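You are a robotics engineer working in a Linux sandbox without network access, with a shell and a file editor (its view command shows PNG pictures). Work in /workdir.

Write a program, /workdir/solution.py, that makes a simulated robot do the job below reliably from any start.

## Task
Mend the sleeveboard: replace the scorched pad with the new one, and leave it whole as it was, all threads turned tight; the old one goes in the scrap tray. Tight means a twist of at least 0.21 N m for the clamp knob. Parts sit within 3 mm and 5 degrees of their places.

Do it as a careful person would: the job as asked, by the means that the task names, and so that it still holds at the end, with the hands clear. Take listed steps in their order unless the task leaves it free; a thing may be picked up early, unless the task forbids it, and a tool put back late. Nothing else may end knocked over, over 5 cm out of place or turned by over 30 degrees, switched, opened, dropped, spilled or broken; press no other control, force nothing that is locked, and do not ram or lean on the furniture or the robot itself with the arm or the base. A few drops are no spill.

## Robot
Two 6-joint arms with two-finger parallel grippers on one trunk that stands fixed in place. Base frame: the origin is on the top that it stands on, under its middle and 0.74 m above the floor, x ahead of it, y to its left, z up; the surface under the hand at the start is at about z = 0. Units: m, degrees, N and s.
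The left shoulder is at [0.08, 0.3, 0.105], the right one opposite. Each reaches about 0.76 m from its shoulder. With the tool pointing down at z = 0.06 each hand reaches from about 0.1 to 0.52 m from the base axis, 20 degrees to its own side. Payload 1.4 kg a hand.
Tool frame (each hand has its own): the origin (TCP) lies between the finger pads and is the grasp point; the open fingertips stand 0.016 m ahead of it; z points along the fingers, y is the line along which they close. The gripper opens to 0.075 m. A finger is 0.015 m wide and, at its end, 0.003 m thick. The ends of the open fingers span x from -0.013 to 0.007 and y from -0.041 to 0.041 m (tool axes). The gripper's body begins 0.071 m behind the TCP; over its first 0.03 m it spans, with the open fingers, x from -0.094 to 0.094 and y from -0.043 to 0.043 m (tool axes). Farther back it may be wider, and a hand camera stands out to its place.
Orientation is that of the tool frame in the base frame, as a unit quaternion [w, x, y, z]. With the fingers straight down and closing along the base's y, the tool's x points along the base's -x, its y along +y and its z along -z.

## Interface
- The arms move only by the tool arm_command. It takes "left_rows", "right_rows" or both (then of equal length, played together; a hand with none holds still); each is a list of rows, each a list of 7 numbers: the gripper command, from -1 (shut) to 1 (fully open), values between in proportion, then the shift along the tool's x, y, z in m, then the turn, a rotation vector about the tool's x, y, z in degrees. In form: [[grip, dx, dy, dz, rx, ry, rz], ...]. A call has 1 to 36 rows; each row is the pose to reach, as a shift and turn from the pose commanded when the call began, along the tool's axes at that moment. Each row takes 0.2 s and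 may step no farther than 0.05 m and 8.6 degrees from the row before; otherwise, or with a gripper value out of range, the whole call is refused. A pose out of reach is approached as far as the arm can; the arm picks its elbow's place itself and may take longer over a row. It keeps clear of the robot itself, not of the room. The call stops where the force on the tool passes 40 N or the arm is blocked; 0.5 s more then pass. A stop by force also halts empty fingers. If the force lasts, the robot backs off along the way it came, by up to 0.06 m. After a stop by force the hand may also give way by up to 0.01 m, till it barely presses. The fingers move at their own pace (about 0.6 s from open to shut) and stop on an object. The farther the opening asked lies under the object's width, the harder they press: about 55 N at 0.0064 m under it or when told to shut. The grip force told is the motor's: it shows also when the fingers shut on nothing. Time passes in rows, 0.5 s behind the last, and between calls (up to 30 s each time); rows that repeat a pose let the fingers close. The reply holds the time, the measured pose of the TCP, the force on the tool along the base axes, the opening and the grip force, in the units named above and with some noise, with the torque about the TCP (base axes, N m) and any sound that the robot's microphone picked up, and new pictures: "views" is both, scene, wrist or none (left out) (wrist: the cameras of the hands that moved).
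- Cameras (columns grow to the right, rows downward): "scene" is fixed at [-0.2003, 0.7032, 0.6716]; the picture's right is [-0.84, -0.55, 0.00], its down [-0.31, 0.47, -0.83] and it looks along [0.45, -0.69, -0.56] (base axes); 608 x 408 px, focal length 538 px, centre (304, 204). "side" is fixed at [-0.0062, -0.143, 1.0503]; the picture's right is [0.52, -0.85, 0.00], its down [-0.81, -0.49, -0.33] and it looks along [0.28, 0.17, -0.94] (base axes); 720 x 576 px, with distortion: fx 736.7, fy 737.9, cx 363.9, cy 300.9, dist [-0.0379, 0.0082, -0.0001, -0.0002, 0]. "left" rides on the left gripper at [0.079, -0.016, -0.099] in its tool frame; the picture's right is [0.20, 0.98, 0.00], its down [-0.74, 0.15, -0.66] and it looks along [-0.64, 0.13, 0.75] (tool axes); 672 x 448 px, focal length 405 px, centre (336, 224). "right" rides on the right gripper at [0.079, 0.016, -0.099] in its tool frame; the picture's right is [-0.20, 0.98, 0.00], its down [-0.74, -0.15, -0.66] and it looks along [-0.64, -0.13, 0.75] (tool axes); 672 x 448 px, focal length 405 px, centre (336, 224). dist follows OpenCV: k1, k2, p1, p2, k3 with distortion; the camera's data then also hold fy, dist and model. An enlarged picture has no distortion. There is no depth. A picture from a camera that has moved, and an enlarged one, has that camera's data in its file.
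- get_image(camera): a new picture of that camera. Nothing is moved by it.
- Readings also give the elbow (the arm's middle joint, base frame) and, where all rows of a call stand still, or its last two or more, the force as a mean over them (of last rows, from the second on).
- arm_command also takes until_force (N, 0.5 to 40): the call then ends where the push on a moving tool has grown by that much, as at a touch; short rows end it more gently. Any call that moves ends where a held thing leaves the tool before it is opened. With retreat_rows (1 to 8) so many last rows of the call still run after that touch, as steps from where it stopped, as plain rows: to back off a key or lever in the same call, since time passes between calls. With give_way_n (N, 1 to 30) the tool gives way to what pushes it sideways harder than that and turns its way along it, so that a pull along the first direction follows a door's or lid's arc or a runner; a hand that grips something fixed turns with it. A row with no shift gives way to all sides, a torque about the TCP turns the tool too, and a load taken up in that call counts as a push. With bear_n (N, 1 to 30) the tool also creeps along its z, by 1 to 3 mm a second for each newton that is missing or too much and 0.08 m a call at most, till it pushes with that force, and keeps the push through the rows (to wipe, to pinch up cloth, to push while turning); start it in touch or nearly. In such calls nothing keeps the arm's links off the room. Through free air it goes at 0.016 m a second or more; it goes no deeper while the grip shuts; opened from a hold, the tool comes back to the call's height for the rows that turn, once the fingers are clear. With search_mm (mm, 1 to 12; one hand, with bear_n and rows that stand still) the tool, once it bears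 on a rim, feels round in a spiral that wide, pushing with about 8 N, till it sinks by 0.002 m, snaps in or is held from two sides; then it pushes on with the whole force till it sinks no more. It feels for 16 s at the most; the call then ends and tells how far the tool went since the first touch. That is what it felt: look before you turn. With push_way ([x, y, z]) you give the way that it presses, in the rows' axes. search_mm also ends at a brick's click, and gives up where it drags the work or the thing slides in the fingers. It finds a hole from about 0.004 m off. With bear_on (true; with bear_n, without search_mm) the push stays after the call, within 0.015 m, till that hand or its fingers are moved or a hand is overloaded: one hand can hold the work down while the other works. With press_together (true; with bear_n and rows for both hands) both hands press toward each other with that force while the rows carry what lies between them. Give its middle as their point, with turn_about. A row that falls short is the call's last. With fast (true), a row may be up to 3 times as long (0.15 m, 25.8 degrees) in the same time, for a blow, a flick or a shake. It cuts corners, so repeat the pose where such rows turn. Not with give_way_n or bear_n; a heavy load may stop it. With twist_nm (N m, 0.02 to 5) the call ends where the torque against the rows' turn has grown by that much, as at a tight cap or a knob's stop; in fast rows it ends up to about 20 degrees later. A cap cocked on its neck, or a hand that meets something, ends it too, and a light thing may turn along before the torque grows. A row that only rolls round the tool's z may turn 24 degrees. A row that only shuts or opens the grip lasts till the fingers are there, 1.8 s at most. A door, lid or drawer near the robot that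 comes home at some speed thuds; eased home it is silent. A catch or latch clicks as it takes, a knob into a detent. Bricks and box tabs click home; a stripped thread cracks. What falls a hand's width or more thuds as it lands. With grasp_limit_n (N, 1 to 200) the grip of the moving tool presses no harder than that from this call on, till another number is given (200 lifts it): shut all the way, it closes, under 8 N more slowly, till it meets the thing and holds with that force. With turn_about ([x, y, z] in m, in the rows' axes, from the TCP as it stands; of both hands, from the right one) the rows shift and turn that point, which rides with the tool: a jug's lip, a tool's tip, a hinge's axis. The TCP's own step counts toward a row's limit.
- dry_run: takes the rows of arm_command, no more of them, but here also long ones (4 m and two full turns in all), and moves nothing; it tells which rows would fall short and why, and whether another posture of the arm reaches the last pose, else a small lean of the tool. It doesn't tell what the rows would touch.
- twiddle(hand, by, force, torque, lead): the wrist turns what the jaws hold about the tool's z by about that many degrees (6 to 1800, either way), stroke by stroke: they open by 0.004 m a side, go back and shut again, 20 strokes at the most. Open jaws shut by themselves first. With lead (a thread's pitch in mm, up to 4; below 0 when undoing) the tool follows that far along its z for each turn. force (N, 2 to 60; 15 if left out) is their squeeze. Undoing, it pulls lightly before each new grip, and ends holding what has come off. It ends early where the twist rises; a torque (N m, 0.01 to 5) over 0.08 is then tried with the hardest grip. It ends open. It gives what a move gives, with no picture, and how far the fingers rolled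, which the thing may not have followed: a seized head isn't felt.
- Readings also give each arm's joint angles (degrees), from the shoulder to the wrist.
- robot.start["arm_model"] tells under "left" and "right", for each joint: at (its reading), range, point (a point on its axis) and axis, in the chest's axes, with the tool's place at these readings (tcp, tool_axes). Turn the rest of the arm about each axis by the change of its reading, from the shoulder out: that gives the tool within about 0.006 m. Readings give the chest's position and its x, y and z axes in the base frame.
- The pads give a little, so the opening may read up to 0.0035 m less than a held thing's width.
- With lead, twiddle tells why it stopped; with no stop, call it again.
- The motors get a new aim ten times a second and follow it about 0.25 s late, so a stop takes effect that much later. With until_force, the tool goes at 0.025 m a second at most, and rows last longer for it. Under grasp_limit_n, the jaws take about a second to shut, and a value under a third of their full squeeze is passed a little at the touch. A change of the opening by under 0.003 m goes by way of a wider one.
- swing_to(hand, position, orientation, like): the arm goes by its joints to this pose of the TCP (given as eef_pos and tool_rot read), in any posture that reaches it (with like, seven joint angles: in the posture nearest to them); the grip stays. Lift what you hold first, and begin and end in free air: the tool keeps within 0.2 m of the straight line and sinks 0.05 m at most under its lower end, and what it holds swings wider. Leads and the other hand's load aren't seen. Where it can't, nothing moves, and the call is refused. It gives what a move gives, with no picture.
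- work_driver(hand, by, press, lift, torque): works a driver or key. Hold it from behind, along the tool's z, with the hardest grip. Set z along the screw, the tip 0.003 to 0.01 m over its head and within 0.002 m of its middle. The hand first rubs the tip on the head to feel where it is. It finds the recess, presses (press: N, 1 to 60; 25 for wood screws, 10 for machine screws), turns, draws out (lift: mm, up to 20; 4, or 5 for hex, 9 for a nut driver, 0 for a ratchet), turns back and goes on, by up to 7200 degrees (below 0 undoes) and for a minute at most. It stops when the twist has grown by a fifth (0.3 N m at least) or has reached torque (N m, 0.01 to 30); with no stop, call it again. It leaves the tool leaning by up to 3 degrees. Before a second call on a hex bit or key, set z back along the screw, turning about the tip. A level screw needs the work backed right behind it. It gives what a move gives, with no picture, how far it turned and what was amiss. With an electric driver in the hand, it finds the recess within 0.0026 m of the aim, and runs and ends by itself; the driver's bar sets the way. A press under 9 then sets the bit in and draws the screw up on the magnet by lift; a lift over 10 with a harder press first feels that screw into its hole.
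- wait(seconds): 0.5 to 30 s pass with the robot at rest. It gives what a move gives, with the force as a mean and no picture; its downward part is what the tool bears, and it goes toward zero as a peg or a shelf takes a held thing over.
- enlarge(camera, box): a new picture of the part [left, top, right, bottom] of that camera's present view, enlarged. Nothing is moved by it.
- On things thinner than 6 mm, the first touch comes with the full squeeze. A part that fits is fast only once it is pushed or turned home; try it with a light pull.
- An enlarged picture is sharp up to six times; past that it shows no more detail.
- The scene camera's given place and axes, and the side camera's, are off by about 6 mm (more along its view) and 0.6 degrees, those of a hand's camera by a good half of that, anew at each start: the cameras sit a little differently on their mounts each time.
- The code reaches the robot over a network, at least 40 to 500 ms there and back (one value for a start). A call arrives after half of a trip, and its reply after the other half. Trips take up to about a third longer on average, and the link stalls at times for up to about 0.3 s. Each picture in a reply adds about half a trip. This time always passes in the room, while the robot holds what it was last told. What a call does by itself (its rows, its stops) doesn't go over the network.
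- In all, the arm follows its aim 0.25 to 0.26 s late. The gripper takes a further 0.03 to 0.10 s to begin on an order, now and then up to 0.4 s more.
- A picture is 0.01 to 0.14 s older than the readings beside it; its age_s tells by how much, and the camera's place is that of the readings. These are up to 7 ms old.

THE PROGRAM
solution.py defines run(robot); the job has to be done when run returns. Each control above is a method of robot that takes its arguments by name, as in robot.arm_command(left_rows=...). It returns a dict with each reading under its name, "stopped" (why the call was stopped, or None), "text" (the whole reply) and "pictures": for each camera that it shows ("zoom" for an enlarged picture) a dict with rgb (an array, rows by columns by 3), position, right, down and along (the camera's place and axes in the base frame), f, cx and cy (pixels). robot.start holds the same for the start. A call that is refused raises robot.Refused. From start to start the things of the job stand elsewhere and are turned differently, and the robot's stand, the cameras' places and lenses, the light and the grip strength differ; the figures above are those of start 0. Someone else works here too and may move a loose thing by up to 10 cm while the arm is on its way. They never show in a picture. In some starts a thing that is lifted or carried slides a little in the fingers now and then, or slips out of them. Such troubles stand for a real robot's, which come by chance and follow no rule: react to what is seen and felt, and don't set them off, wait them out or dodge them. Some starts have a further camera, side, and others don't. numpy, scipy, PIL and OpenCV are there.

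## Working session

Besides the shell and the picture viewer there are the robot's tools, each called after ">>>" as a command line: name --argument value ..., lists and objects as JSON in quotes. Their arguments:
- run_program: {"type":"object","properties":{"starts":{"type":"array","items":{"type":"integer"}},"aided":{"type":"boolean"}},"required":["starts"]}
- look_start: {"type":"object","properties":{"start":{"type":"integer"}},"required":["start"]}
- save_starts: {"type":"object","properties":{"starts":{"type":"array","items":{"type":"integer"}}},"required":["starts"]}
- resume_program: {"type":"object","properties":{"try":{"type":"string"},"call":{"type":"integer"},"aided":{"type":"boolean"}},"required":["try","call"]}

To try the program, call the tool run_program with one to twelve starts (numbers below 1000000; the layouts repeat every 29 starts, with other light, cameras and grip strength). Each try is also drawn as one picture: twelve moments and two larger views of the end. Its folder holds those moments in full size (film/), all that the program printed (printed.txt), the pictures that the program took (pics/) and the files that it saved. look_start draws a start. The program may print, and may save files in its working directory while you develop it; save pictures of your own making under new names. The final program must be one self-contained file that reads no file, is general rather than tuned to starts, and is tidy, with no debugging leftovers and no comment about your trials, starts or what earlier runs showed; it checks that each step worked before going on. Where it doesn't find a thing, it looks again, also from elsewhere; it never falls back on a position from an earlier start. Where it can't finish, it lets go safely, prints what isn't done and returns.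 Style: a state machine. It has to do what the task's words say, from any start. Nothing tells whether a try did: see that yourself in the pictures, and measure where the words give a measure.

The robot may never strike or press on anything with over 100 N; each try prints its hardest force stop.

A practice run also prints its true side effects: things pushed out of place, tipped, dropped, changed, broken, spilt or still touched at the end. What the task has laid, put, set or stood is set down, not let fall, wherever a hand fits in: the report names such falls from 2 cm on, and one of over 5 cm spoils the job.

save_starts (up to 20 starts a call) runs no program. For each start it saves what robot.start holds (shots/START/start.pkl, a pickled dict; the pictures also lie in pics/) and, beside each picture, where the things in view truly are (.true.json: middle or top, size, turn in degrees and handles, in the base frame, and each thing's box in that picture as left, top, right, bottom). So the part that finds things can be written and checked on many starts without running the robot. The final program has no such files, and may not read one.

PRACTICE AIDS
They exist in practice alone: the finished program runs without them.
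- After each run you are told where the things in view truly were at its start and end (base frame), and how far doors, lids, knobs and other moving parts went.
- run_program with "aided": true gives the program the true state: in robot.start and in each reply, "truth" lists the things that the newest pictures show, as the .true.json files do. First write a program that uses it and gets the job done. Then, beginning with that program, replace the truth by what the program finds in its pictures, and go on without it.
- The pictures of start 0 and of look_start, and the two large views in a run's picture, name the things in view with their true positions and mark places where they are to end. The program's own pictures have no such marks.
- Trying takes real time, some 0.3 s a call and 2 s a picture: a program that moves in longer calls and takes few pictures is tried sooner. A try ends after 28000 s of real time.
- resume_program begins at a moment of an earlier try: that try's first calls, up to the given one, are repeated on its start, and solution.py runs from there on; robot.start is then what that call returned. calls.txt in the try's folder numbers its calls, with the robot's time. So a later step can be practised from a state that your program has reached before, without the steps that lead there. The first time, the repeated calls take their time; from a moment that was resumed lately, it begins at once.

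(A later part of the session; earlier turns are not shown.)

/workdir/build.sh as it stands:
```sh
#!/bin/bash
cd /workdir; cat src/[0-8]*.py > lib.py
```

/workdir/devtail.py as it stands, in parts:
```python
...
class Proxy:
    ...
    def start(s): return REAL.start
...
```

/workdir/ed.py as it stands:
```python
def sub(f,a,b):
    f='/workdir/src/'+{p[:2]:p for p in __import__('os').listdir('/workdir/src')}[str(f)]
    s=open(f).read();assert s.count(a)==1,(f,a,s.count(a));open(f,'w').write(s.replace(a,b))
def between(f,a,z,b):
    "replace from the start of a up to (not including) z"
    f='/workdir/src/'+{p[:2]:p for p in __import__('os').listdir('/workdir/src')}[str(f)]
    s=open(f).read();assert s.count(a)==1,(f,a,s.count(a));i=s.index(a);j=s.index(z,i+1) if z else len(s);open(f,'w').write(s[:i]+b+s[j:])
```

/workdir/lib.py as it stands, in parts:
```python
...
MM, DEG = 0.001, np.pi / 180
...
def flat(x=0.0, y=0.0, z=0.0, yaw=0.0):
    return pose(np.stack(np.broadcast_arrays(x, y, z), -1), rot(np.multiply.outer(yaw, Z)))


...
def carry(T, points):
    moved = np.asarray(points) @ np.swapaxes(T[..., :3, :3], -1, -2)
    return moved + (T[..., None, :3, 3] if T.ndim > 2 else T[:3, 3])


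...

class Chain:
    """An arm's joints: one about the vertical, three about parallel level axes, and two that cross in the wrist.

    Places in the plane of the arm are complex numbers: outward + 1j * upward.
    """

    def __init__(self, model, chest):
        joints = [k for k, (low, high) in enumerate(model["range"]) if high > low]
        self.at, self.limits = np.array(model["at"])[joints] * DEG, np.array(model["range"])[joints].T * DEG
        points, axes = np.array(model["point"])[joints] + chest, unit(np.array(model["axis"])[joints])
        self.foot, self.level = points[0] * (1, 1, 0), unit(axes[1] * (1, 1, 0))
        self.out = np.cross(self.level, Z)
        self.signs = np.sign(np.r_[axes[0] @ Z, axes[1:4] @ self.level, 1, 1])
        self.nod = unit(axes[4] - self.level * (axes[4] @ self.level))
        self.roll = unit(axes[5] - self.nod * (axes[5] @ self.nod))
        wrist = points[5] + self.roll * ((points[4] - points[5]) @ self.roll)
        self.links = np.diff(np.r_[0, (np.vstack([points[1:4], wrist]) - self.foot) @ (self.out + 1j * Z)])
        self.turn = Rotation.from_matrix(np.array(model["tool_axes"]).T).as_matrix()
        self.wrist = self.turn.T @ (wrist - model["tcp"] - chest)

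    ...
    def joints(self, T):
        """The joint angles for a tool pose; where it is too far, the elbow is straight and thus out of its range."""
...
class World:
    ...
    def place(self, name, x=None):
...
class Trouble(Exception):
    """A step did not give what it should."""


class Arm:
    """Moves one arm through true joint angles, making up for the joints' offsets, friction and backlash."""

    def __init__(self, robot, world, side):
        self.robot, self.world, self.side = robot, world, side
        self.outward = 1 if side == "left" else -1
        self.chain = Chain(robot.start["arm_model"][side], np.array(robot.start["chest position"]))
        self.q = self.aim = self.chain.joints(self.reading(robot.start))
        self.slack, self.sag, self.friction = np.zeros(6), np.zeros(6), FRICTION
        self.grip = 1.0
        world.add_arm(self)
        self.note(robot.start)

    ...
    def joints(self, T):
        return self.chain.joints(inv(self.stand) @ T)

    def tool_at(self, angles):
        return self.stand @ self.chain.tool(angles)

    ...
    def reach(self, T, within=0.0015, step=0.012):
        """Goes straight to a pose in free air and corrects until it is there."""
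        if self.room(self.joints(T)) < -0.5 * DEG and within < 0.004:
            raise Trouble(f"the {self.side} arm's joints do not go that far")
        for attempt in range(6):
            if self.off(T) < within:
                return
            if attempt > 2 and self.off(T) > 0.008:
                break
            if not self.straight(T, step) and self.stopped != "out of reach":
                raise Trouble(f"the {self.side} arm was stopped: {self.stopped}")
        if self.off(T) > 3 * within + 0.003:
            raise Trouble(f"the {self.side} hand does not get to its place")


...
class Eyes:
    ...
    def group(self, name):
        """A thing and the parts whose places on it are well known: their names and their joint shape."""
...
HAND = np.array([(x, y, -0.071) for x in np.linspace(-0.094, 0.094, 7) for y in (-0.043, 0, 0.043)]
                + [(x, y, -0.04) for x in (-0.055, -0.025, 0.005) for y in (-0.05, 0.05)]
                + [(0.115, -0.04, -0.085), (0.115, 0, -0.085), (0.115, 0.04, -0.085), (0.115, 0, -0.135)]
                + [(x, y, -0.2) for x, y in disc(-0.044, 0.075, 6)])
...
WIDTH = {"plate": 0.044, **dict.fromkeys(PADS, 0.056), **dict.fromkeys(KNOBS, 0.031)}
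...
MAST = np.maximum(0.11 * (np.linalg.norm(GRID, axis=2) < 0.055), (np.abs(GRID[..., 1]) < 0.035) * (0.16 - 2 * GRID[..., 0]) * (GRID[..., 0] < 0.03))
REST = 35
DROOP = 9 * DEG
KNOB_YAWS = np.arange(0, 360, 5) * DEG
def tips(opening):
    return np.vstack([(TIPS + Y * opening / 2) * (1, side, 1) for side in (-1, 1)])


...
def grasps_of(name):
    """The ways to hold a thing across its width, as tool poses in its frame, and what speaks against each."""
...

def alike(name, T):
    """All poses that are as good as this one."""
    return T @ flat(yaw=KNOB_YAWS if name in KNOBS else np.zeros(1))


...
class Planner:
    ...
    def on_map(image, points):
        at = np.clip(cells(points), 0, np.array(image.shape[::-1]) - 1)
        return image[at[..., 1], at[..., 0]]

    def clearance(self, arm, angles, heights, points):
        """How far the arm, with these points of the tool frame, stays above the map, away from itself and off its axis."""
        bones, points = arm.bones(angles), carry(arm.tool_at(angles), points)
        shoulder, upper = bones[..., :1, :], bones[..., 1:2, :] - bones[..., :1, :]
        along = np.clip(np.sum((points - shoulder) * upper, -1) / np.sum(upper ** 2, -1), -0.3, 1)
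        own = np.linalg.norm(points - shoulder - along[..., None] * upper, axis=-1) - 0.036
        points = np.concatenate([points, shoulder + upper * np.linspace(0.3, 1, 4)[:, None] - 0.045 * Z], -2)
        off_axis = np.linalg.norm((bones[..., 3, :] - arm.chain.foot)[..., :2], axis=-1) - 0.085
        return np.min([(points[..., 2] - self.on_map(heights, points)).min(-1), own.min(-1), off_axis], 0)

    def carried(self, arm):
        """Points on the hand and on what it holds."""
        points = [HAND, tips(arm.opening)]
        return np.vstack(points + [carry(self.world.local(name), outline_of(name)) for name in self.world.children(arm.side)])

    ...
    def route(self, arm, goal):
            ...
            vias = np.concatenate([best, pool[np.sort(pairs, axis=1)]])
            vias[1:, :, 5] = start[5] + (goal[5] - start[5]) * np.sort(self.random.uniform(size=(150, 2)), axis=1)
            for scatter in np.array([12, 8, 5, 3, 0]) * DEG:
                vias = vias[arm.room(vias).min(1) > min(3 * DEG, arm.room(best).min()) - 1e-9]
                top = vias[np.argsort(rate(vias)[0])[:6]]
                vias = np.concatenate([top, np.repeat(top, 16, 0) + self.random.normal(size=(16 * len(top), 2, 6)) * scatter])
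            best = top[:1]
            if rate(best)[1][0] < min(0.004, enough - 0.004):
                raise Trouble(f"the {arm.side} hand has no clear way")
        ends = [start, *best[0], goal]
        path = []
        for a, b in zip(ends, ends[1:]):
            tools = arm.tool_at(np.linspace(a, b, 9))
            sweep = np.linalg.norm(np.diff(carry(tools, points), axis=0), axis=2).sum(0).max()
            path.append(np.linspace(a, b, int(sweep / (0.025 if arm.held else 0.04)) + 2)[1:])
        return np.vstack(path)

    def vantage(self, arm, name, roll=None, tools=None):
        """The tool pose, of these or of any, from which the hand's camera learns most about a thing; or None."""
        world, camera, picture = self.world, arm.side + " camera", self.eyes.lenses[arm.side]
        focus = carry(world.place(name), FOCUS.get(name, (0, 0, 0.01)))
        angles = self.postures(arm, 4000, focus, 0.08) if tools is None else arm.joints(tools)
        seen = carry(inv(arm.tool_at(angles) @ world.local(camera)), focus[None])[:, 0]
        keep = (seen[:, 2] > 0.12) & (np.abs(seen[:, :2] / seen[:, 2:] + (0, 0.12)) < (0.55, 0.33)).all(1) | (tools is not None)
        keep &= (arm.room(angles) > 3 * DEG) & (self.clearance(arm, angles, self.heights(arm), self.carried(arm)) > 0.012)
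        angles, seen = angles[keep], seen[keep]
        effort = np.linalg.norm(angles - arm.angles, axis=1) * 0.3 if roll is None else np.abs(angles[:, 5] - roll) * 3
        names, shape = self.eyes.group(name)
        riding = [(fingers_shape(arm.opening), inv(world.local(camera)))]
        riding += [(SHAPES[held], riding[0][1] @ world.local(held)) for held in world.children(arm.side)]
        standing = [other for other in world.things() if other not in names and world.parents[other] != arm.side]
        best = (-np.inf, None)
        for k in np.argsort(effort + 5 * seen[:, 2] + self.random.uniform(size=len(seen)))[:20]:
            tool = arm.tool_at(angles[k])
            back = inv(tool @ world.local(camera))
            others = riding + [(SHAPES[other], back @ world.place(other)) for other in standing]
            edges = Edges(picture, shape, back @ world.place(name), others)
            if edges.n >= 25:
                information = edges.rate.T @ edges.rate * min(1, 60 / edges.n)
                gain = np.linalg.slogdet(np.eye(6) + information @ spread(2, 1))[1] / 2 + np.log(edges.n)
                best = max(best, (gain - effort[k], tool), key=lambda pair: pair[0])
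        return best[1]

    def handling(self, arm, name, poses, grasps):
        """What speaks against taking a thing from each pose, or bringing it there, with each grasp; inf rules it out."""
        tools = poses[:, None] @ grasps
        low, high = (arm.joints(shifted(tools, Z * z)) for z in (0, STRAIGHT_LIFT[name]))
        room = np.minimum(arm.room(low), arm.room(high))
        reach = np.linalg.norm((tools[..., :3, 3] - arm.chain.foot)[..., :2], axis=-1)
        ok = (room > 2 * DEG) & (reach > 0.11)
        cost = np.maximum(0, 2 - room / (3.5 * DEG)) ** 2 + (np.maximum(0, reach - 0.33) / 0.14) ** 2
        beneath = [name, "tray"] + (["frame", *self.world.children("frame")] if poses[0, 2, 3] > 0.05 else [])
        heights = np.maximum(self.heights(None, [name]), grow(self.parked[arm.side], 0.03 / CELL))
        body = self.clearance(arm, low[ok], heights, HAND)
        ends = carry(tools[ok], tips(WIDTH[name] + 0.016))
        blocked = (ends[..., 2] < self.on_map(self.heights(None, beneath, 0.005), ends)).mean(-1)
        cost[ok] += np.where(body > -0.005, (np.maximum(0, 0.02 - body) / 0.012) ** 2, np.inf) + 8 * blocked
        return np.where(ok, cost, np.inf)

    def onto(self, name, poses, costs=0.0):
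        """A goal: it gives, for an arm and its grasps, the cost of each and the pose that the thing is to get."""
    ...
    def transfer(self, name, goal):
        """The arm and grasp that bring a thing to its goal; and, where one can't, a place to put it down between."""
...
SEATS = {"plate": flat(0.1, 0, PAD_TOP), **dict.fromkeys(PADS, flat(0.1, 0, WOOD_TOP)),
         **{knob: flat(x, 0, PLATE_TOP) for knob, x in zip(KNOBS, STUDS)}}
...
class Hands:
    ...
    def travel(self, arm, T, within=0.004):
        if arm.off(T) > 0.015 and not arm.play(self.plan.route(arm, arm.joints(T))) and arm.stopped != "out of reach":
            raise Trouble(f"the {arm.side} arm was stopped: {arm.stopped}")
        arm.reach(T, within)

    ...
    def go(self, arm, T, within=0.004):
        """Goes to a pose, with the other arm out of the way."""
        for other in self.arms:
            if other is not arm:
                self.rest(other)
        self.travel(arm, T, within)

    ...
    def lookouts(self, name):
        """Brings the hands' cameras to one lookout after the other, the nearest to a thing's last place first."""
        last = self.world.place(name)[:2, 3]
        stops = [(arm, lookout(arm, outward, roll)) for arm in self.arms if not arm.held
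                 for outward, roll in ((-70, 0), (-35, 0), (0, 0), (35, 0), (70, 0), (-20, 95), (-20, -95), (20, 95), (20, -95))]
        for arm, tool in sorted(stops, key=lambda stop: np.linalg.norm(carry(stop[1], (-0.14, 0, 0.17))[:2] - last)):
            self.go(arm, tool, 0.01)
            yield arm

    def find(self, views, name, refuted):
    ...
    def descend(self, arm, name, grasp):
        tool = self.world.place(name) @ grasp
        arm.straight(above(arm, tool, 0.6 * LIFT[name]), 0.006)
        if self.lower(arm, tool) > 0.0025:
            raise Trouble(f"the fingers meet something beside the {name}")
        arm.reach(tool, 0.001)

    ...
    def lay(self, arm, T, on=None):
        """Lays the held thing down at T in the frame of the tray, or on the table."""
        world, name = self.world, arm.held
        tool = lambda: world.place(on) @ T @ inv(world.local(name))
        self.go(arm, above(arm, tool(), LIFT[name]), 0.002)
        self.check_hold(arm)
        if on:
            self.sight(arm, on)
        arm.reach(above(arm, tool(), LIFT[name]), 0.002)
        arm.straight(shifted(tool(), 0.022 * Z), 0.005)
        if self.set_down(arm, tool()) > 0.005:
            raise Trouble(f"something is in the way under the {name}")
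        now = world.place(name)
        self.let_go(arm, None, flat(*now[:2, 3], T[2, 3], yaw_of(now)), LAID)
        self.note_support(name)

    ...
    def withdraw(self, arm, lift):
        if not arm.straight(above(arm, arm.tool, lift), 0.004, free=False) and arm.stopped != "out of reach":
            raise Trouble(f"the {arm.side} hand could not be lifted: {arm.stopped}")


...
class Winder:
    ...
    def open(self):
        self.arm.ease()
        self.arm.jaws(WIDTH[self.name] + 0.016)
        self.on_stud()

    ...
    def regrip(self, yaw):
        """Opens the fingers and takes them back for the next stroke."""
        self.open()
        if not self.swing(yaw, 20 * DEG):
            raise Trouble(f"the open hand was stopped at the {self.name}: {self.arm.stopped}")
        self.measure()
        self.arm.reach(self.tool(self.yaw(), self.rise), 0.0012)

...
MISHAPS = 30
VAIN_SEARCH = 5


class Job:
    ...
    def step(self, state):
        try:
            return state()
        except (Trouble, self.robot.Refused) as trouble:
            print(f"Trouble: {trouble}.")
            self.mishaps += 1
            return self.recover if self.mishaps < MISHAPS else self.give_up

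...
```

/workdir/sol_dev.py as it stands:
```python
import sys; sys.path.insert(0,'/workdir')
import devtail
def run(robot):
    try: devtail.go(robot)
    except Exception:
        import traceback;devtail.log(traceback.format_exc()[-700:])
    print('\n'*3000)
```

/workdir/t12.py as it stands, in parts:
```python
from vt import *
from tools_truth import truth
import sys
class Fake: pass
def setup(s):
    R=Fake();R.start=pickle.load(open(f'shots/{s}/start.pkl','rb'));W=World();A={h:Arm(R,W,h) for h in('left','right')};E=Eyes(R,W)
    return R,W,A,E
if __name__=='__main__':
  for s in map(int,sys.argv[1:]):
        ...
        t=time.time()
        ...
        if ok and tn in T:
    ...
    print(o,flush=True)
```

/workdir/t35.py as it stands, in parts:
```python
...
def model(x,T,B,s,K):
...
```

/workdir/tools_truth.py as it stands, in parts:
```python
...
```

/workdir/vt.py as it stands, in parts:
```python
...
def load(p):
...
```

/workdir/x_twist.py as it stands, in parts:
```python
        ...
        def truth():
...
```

```bash
cd /workdir; cp -r src src_bak_ctx6; cat > e4.py <<'EOF'
from ed import *
# elbow
sub(30,"""        points, axes = np.array(model["point"])""","""        self.limits[0, 2] += ELBOW_RESERVE
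        points, axes = np.array(model["point"])""")
sub(30,"""class Chain:
""","""ELBOW_RESERVE = 30 * DEG


class Chain:
""")
sub(30,"""    Places in the plane of the arm are complex numbers: outward + 1j * upward.
""","""    Places in the plane of the arm are complex numbers: outward + 1j * upward. The elbow is kept bent, since a
    stretched arm follows its aim badly.
""")
# snags
sub(50,'''    """A step did not give what it should."""

''','''    """A step did not give what it should."""


class Snag(Trouble):
    """A hand did not get to a pose, which later plans avoid."""

    def __init__(self, arm, tool, what):
        super().__init__(f"the {arm.side} hand {what}")
        arm.snags.append(tool)

''')
sub(50,"        self.grip = 1.0\n","        self.grip, self.snags = 1.0, []\n")
sub(50,"""raise Trouble(f"the {self.side} arm's joints do not go that far")""","""raise Snag(self, T, "does not reach that far")""")
sub(50,"""raise Trouble(f"the {self.side} arm was stopped: {self.stopped}")""","""raise Snag(self, T, self.stopped)""")
sub(50,"""raise Trouble(f"the {self.side} hand does not get to its place")""","""raise Snag(self, T, "does not get to its place")""")
sub(70,"""raise Trouble(f"the {arm.side} hand has no clear way")""","""raise Snag(arm, arm.tool_at(goal), "has no clear way")""")
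sub(80,"""raise Trouble(f"the {arm.side} arm was stopped: {arm.stopped}")""","""raise Snag(arm, T, arm.stopped)""")
sub(80,"""raise Trouble(f"the fingers meet something beside the {name}")""","""raise Snag(arm, tool, f"is held up beside the {name}")""")
sub(80,"""raise Trouble(f"something is in the way under the {name}")""","""raise Snag(arm, tool(), f"meets something under the {name}")""")
sub(80,"""raise Trouble(f"the {arm.side} hand could not be lifted: {arm.stopped}")""","""raise Snag(arm, arm.tool, f"could not be lifted: {arm.stopped}")""")
sub(85,"""raise Trouble(f"the open hand was stopped at the {self.name}: {self.arm.stopped}")""","""raise Snag(self.arm, self.arm.tool, self.arm.stopped)""")
sub(70,'''def alike(name, T):''','''def snagged(arm, tools):
    """What speaks against tool poses that lie over or under those where this hand was held up before."""
    marks = lambda T: carry(T, [(0, 0, 0), (0.08, 0, -0.1)])[..., :2]
    return sum(3 * np.exp(-np.sum((marks(tools) - marks(snag)) ** 2, (-1, -2)) / 0.05 ** 2) for snag in arm.snags)


def off_segment(points, a, b):
    along = np.clip(np.sum((points - a) * (b - a), -1) / np.sum((b - a) ** 2, -1), 0, 1)
    return np.linalg.norm(points - a - along[..., None] * (b - a), axis=-1)


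def alike(name, T):''')
between(70,"    def clearance(self","    def carried(",'''    def clearance(self, arm, angles, heights, points):
        """How far the arm, with these points of the tool frame, stays above the map, off the robot and off its own axis."""
        bones, tool = arm.bones(angles), arm.tool_at(angles)
        points, hand = carry(tool, points), carry(tool, np.vstack([HAND, tips(WIDTH["plate"])]))
        shoulder, upper = bones[..., :1, :], bones[..., 1:2, :] - bones[..., :1, :]
        gaps = [off_segment(points, shoulder - 0.3 * upper, shoulder + upper) - 0.036, off_segment(hand, *MAST_ENDS) - 0.045,
                np.linalg.norm((bones[..., 3:, :] - arm.chain.foot)[..., :2], axis=-1) - 0.085]
        gaps += [np.linalg.norm(hand - other.chain.foot - 0.02 * Z, axis=-1) - 0.12 for other in self.world.arms.values()]
        points = np.concatenate([points, shoulder + upper * np.linspace(0.3, 1, 4)[:, None] - 0.045 * Z], -2)
        return np.concatenate([*gaps, points[..., 2] - self.on_map(heights, points)], -1).min(-1)

''')
sub(70,"REST = 35\n","MAST_ENDS = np.array([(0.02, 0, 0), (-0.16, 0, 0.5)])\nREST = 35\n")
sub(70,"""        names, shape = self.eyes.group(name)
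        riding""","""        effort += snagged(arm, arm.tool_at(angles))
        names, shape = self.eyes.group(name)
        riding""")
sub(70,"(np.maximum(0, reach - 0.33) / 0.14) ** 2\n","(np.maximum(0, reach - 0.33) / 0.12) ** 2 + snagged(arm, tools)\n")
sub(80,"""            self.go(arm, tool, 0.01)
            yield arm
""","""            if snagged(arm, tool) < 2:
                self.go(arm, tool, 0.01)
                yield arm
""")
sub(88,"            self.mishaps += 1\n","            self.mishaps += SNAG if isinstance(trouble, Snag) else 1\n")
sub(88,"VAIN_SEARCH = 5\n","SNAG, VAIN_SEARCH = 2, 5\n")
EOF
python3 e4.py && ./build.sh
export OMP_NUM_THREADS=1; (python3 t13.py $(seq 0 2 28) > /tmp/a.txt 2>&1 &  python3 t13.py $(seq 1 2 28) > /tmp/b.txt 2>&1; wait); cat /tmp/a.txt /tmp/b.txt | sort -n
```

```text
 0 old r x -14 lean  -4       | new l x -62 lean -16       | knob r lean 0 sweep 240 knob r lean 0 sweep 245 0.2s
 1 old r x -14 lean  -4       | new l x -15 lean   0 RELAY | r x -14 lean  -4       | knob r lean 0 sweep 250 knob r lean 0 sweep 255 4.0s
 2 old r x   0 lean   0       | new l x -32 lean -16       | knob r lean 0 sweep 245 knob r lean 0 sweep 250 0.2s
 3 old r x -44 lean  -4       | new l x -32 lean -12       | knob l lean 0 sweep 240 knob r lean 0 sweep 245 0.2s
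 4 old r x -14 lean   4       | new l x -64 lean -24       | knob r lean 0 sweep 245 knob r lean 0 sweep 245 3.7s
 5 old r x -30 lean   0       | new l x -64 lean -24       | knob r lean 0 sweep 245 knob r lean 0 sweep 240 0.2s
 6 old r x -15 lean   0       | new l x -78 lean -20       | knob r lean 0 sweep 245 knob r lean 0 sweep 245 0.2s
 7 old r x -15 lean   0       | new l x -63 lean -20       | knob r lean 0 sweep 240 knob r lean 0 sweep 245 0.2s
 8 old l x -16 lean  -4       | new l x -47 lean  12       | knob l lean 0 sweep 245 knob l lean 0 sweep 245 0.2s
 9 old r x   1 lean  -4       | new l x -63 lean -20       | knob r lean 0 sweep 240 knob r lean 0 sweep 245 0.2s
10 old r x -15 lean   0       | new l x -33 lean -20       | knob r lean 0 sweep 245 knob r lean 0 sweep 250 0.2s
11 old r x -14 lean  -4       | new l x -48 lean -20       | knob r lean 0 sweep 240 knob r lean 0 sweep 240 0.2s
12 old r x   1 lean  -4       | new l x -64 lean -24       | knob r lean 0 sweep 250 knob r lean 0 sweep 245 3.5s
13 old r x  16 lean   4       | new l x -47 lean -12       | knob l lean 0 sweep 240 knob r lean 4 sweep 235 0.2s
14 old r x   1 lean   4       | new l x -15 lean   0 RELAY | r x -14 lean  -4       | knob r lean 0 sweep 245 knob r lean 0 sweep 245 3.6s
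15 old r x -43 lean -16       | new l x -17 lean -12       | knob l lean 0 sweep 240 knob l lean 4 sweep 235 0.2s
16 old r x -14 lean  -4       | new l x -64 lean -24       | knob r lean 0 sweep 245 knob r lean 0 sweep 250 3.3s
17 old r x -30 lean   0       | new l x -49 lean -24       | knob r lean 0 sweep 250 knob r lean 0 sweep 220 0.2s
18 old r x -14 lean  -4       | new l x -17 lean -16       | knob r lean 0 sweep 240 knob r lean 0 sweep 245 0.2s
19 old r x -15 lean   0       | new l x -46 lean   4 RELAY | r x   1 lean  -4       | knob r lean 0 sweep 245 knob r lean 0 sweep 245 3.8s
20 old r x -44 lean  -8       | new l x -32 lean -16       | knob r lean 4 sweep 235 knob r lean 0 sweep 240 0.2s
21 old r x -14 lean  -4       | new l x -32 lean -16       | knob r lean 0 sweep 245 knob r lean 0 sweep 245 0.2s
22 old r x -29 lean  -4       | new l x -16 lean   4 RELAY | r x -29 lean  -4       | knob r lean 0 sweep 250 knob r lean 0 sweep 190 4.2s
23 old r x -14 lean  -4       | new l x -17 lean -16       | knob r lean 0 sweep 240 knob r lean 0 sweep 245 0.2s
24 old r x -14 lean  -4       | new l x -17 lean -16       | knob r lean 0 sweep 245 knob r lean 0 sweep 245 0.2s
25 old r x -15 lean   0       | new l x -63 lean -20       | knob r lean 0 sweep 245 knob r lean 0 sweep 250 0.2s
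26 old r x -15 lean   0       | new l x -64 lean -24       | knob r lean 0 sweep 245 knob r lean 0 sweep 245 3.7s
27 old r x -14 lean  -4       |no hand can bring the new pad to its place 0.1s
28 old l x  -1 lean  -8       | new l x -17 lean -16       | knob l lean 4 sweep 235 knob r lean 4 sweep 240 0.2s
```

```bash
cd /workdir; cat > t37.py <<'EOF'
from t12 import *
np.set_printoptions(precision=3,suppress=True,linewidth=200)
for s in range(29):
    T=truth(s);t=T['new pad'][0];R=pickle.load(open(f'shots/{s}/start.pkl','rb'))
    P=flat(*t['centre'][:2],0,t['yaw']*DEG)@flat(.0975)
    print(s,P[:2,3],t['yaw'],'dist from left foot %.3f'%np.hypot(*(P[:2,3]-(.08,.3))), 'nose',carry(P,[(-.25,0,0)])[0,:2])
EOF
python3 t37.py; cp shots/27/pics/*scene.png view/a.png
```

```text
0 [0.352 0.164] -92.0 dist from left foot 0.304 nose [0.36  0.413]
1 [0.419 0.146] -97.0 dist from left foot 0.372 nose [0.45  0.394]
2 [0.409 0.327] 17.0 dist from left foot 0.330 nose [0.17  0.253]
3 [0.374 0.143] -96.0 dist from left foot 0.333 nose [0.4   0.392]
4 [0.455 0.195] -80.0 dist from left foot 0.389 nose [0.412 0.441]
5 [0.462 0.366] 8.0 dist from left foot 0.387 nose [0.214 0.331]
6 [0.43  0.021] -95.0 dist from left foot 0.447 nose [0.451 0.27 ]
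7 [0.39  0.089] -108.0 dist from left foot 0.375 nose [0.467 0.327]
8 [0.039 0.454] -147.0 dist from left foot 0.159 nose [0.249 0.59 ]
9 [0.251 0.334] -74.0 dist from left foot 0.174 nose [0.182 0.575]
10 [0.446 0.349] 13.0 dist from left foot 0.369 nose [0.202 0.293]
11 [0.454 0.217] -96.0 dist from left foot 0.383 nose [0.48  0.466]
12 [0.406 0.304] 14.0 dist from left foot 0.326 nose [0.163 0.243]
13 [0.431 0.505] 18.0 dist from left foot 0.406 nose [0.193 0.428]
14 [0.386 0.319] 25.0 dist from left foot 0.307 nose [0.16  0.214]
15 [0.412 0.342] 89.0 dist from left foot 0.334 nose [0.407 0.093]
16 [0.276 0.471] 93.0 dist from left foot 0.260 nose [0.289 0.222]
17 [0.411 0.27 ] -96.0 dist from left foot 0.332 nose [0.437 0.519]
18 [0.345 0.434] 67.0 dist from left foot 0.297 nose [0.247 0.204]
19 [0.234 0.267] -152.0 dist from left foot 0.157 nose [0.455 0.385]
20 [0.422 0.164] -86.0 dist from left foot 0.368 nose [0.404 0.413]
21 [0.365 0.191] -119.0 dist from left foot 0.305 nose [0.486 0.409]
22 [0.27 0.23] -175.0 dist from left foot 0.203 nose [0.519 0.251]
23 [0.274 0.573] 80.0 dist from left foot 0.335 nose [0.231 0.327]
24 [0.345 0.186] -91.0 dist from left foot 0.289 nose [0.35  0.435]
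25 [0.455 0.331] 79.0 dist from left foot 0.376 nose [0.407 0.085]
26 [0.373 0.237] 13.0 dist from left foot 0.300 nose [0.129 0.181]
27 [0.479 0.278] 90.0 dist from left foot 0.400 nose [0.479 0.028]
28 [0.285 0.543] 72.0 dist from left foot 0.318 nose [0.208 0.305]
```

View /workdir/view/a.png

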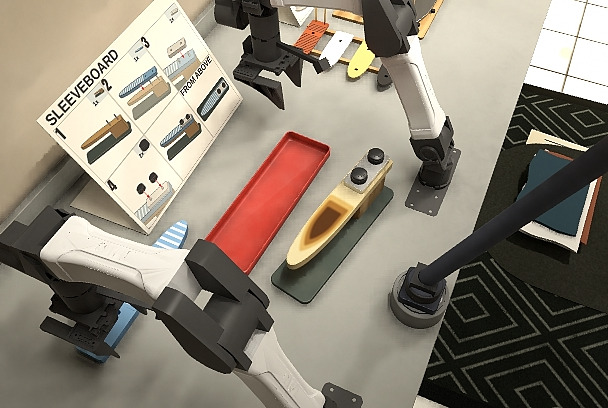

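```bash
cd /workdir; grep -E 'STATE|transfer' runs/024_start201/printed.txt | cut -c1-100 | tail -22; ls runs | grep -E 'start(27|114|85|56)$'; cat > t38.py <<'EOF'
import sys,pickle,glob,os,re
import devtail,lib
from lib import *
np.set_printoptions(precision=2,suppress=True,linewidth=200)
def load(f):
    J,state=pickle.load(open(f,'rb'))
    for a in J.hands.arms:
        if not hasattr(a,'snags'): a.snags=[];a.chain.limits[0,2]+=ELBOW_RESERVE
    return J,state
if __name__=='__main__':
  for d in sys.argv[1:]:
    for c in re.findall(r'\[(\d+) \d+s\] STATE fit_part \[.new pad',open(d+'/printed.txt').read())[:1]:
        J,state=load(f'{d}/st/{c}.pkl');W,P=J.world,J.plan;name='new pad'
        if any(a.held for a in J.hands.arms): continue
        goal=P.onto(name,(W.place('frame')@SEATS[name])[None]);grasps,against=grasps_of(name)
        print(d,c,'take',[ (P.handling(a,name,W.place(name)[None],grasps)+against).min().round(1) for a in J.hands.arms],end=' ')
        try:
            a,G,sp=P.transfer(name,goal);print('elbow %.0f'%(a.joints(W.place(name)@G)[2]/DEG))
        except Trouble as e: print(e)
EOF
export OMP_NUM_THREADS=1; python3 t38.py runs/024_* runs/022_* runs/018_* 2>&1 | sed 's/\[0 0s\]//; s/np.float64//g'
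```

```text
[163 449s] STATE put_aside ['first knob'] wall 624
[179 473s] STATE choose wall 652
[179 473s] STATE undo_knob ['second knob'] wall 652
[280 731s] STATE choose wall 1069
[280 731s] STATE put_aside ['second knob'] wall 1069
[297 768s] STATE choose wall 1138
[297 768s] STATE remove_part ['plate'] wall 1138
[297 768s]   transfer plate right x 1 lean 4  cpu 0.4
[312 795s] STATE choose wall 1176
[312 795s] STATE put_aside ['plate'] wall 1176
[328 817s] STATE choose wall 1213
[328 817s] STATE scrap_part ['old pad'] wall 1213
[328 817s]   transfer old pad right x -14 lean 4  cpu 0.1
[372 876s] STATE choose wall 1303
[372 876s] STATE fit_part ['new pad'] wall 1303
[372 876s]   transfer new pad left x -15 lean 0 RELAY cpu 0.7
[428 962s]   transfer new pad right x -29 lean 8  cpu 0.1
[553 1131s] STATE choose wall 1678
[553 1131s] STATE fit_part ['plate'] wall 1678
[553 1131s]   transfer plate right x 1 lean 4  cpu 0.1
[607 1202s] STATE choose wall 1760
[607 1202s] STATE fit_knob ['first knob'] wall 1760
022_start114
runs/024_start201 372 take [(0.4), (inf)]    transfer new pad left x -62 lean 16  cpu 0.7
elbow 73
runs/024_start204 366 take [(0.3), (inf)]    transfer new pad left x -79 lean 24  cpu 0.2
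elbow 97
runs/024_start207 369 take [(0.3), (inf)]    transfer new pad left x -31 lean 8 RELAY cpu 1.3
elbow 96
runs/024_start211 367 take [(3.2), (inf)]    transfer new pad left x -77 lean 16  cpu 0.1
elbow 122
runs/022_start106 364 take [(1.4), (inf)]    transfer new pad left x -77 lean 12 RELAY cpu 1.4
elbow 110
runs/022_start107 382 take [(0.1), (inf)]    transfer new pad left x -18 lean 20  cpu 0.1
elbow 97
runs/022_start108 347 take [(0.0), (inf)]    transfer new pad left x -32 lean 16  cpu 0.1
elbow 109
runs/022_start110 361 take [(0.0), (inf)]    transfer new pad left x -32 lean 16  cpu 0.1
elbow 116
runs/022_start111 371 take [(0.0), (inf)]    transfer new pad left x -17 lean 16  cpu 0.1
elbow 119
runs/022_start112 371 take [(0.3), (inf)]    transfer new pad left x -78 lean 20  cpu 0.1
elbow 95
runs/022_start113 368 take [(0.0), (inf)]    transfer new pad left x -30 lean 0 RELAY cpu 1.9
elbow 108
runs/022_start114 392 take [(0.5), (inf)]    transfer new pad left x -33 lean 20  cpu 1.8
elbow 75
runs/022_start115 451 take [(0.0), (inf)]    transfer new pad left x -47 lean 16  cpu 0.1
elbow 122
runs/022_start118 360 take [(0.3), (inf)]    transfer new pad left x -47 lean 16  cpu 0.1
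elbow 123
runs/022_start121 373 take [(0.2), (inf)]    transfer new pad left x -64 lean 24  cpu 0.1
elbow 124
runs/022_start130 367 take [(0.0), (inf)]    transfer new pad left x -15 lean 0 RELAY cpu 2.3
elbow 104
runs/018_start102 402 take [(0.0), (inf)]    transfer new pad left x -17 lean 16  cpu 0.1
elbow 100
runs/018_start103 342 take [(0.0), (inf)]    transfer new pad left x -14 lean 4 RELAY cpu 3.4
elbow 115
runs/018_start104 348 take [(0.0), (inf)]    transfer new pad left x -49 lean 24  cpu 0.1
elbow 95
runs/018_start105 351 take [(0.0), (inf)]    transfer new pad left x -17 lean 16  cpu 0.1
elbow 123
runs/018_start88 364 take [(0.2), (inf)]    transfer new pad left x -79 lean 24  cpu 2.3
elbow 98
runs/018_start91 344 take [(0.5), (inf)]    transfer new pad left x -79 lean 24  cpu 1.6
elbow 95
runs/018_start93 361 take [(0.9), (2.3)]    transfer new pad left x -78 lean 20  cpu 0.1
elbow 84
runs/018_start95 354 take [(0.6), (inf)]    transfer new pad left x -62 lean 16  cpu 0.1
elbow 125
runs/018_start97 361 take [(0.1), (inf)]    transfer new pad left x -34 lean 24  cpu 0.1
elbow 114
runs/018_start98 365 take [(0.2), (inf)]    transfer new pad left x -33 lean 20  cpu 0.1
elbow 91
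runs/018_start99 407 take [(0.0), (inf)]    transfer new pad left x -64 lean 24  cpu 1.3
elbow 132
```

```bash
cd /workdir; cp sol_dev.py solution.py
```

```text
(no output)
```

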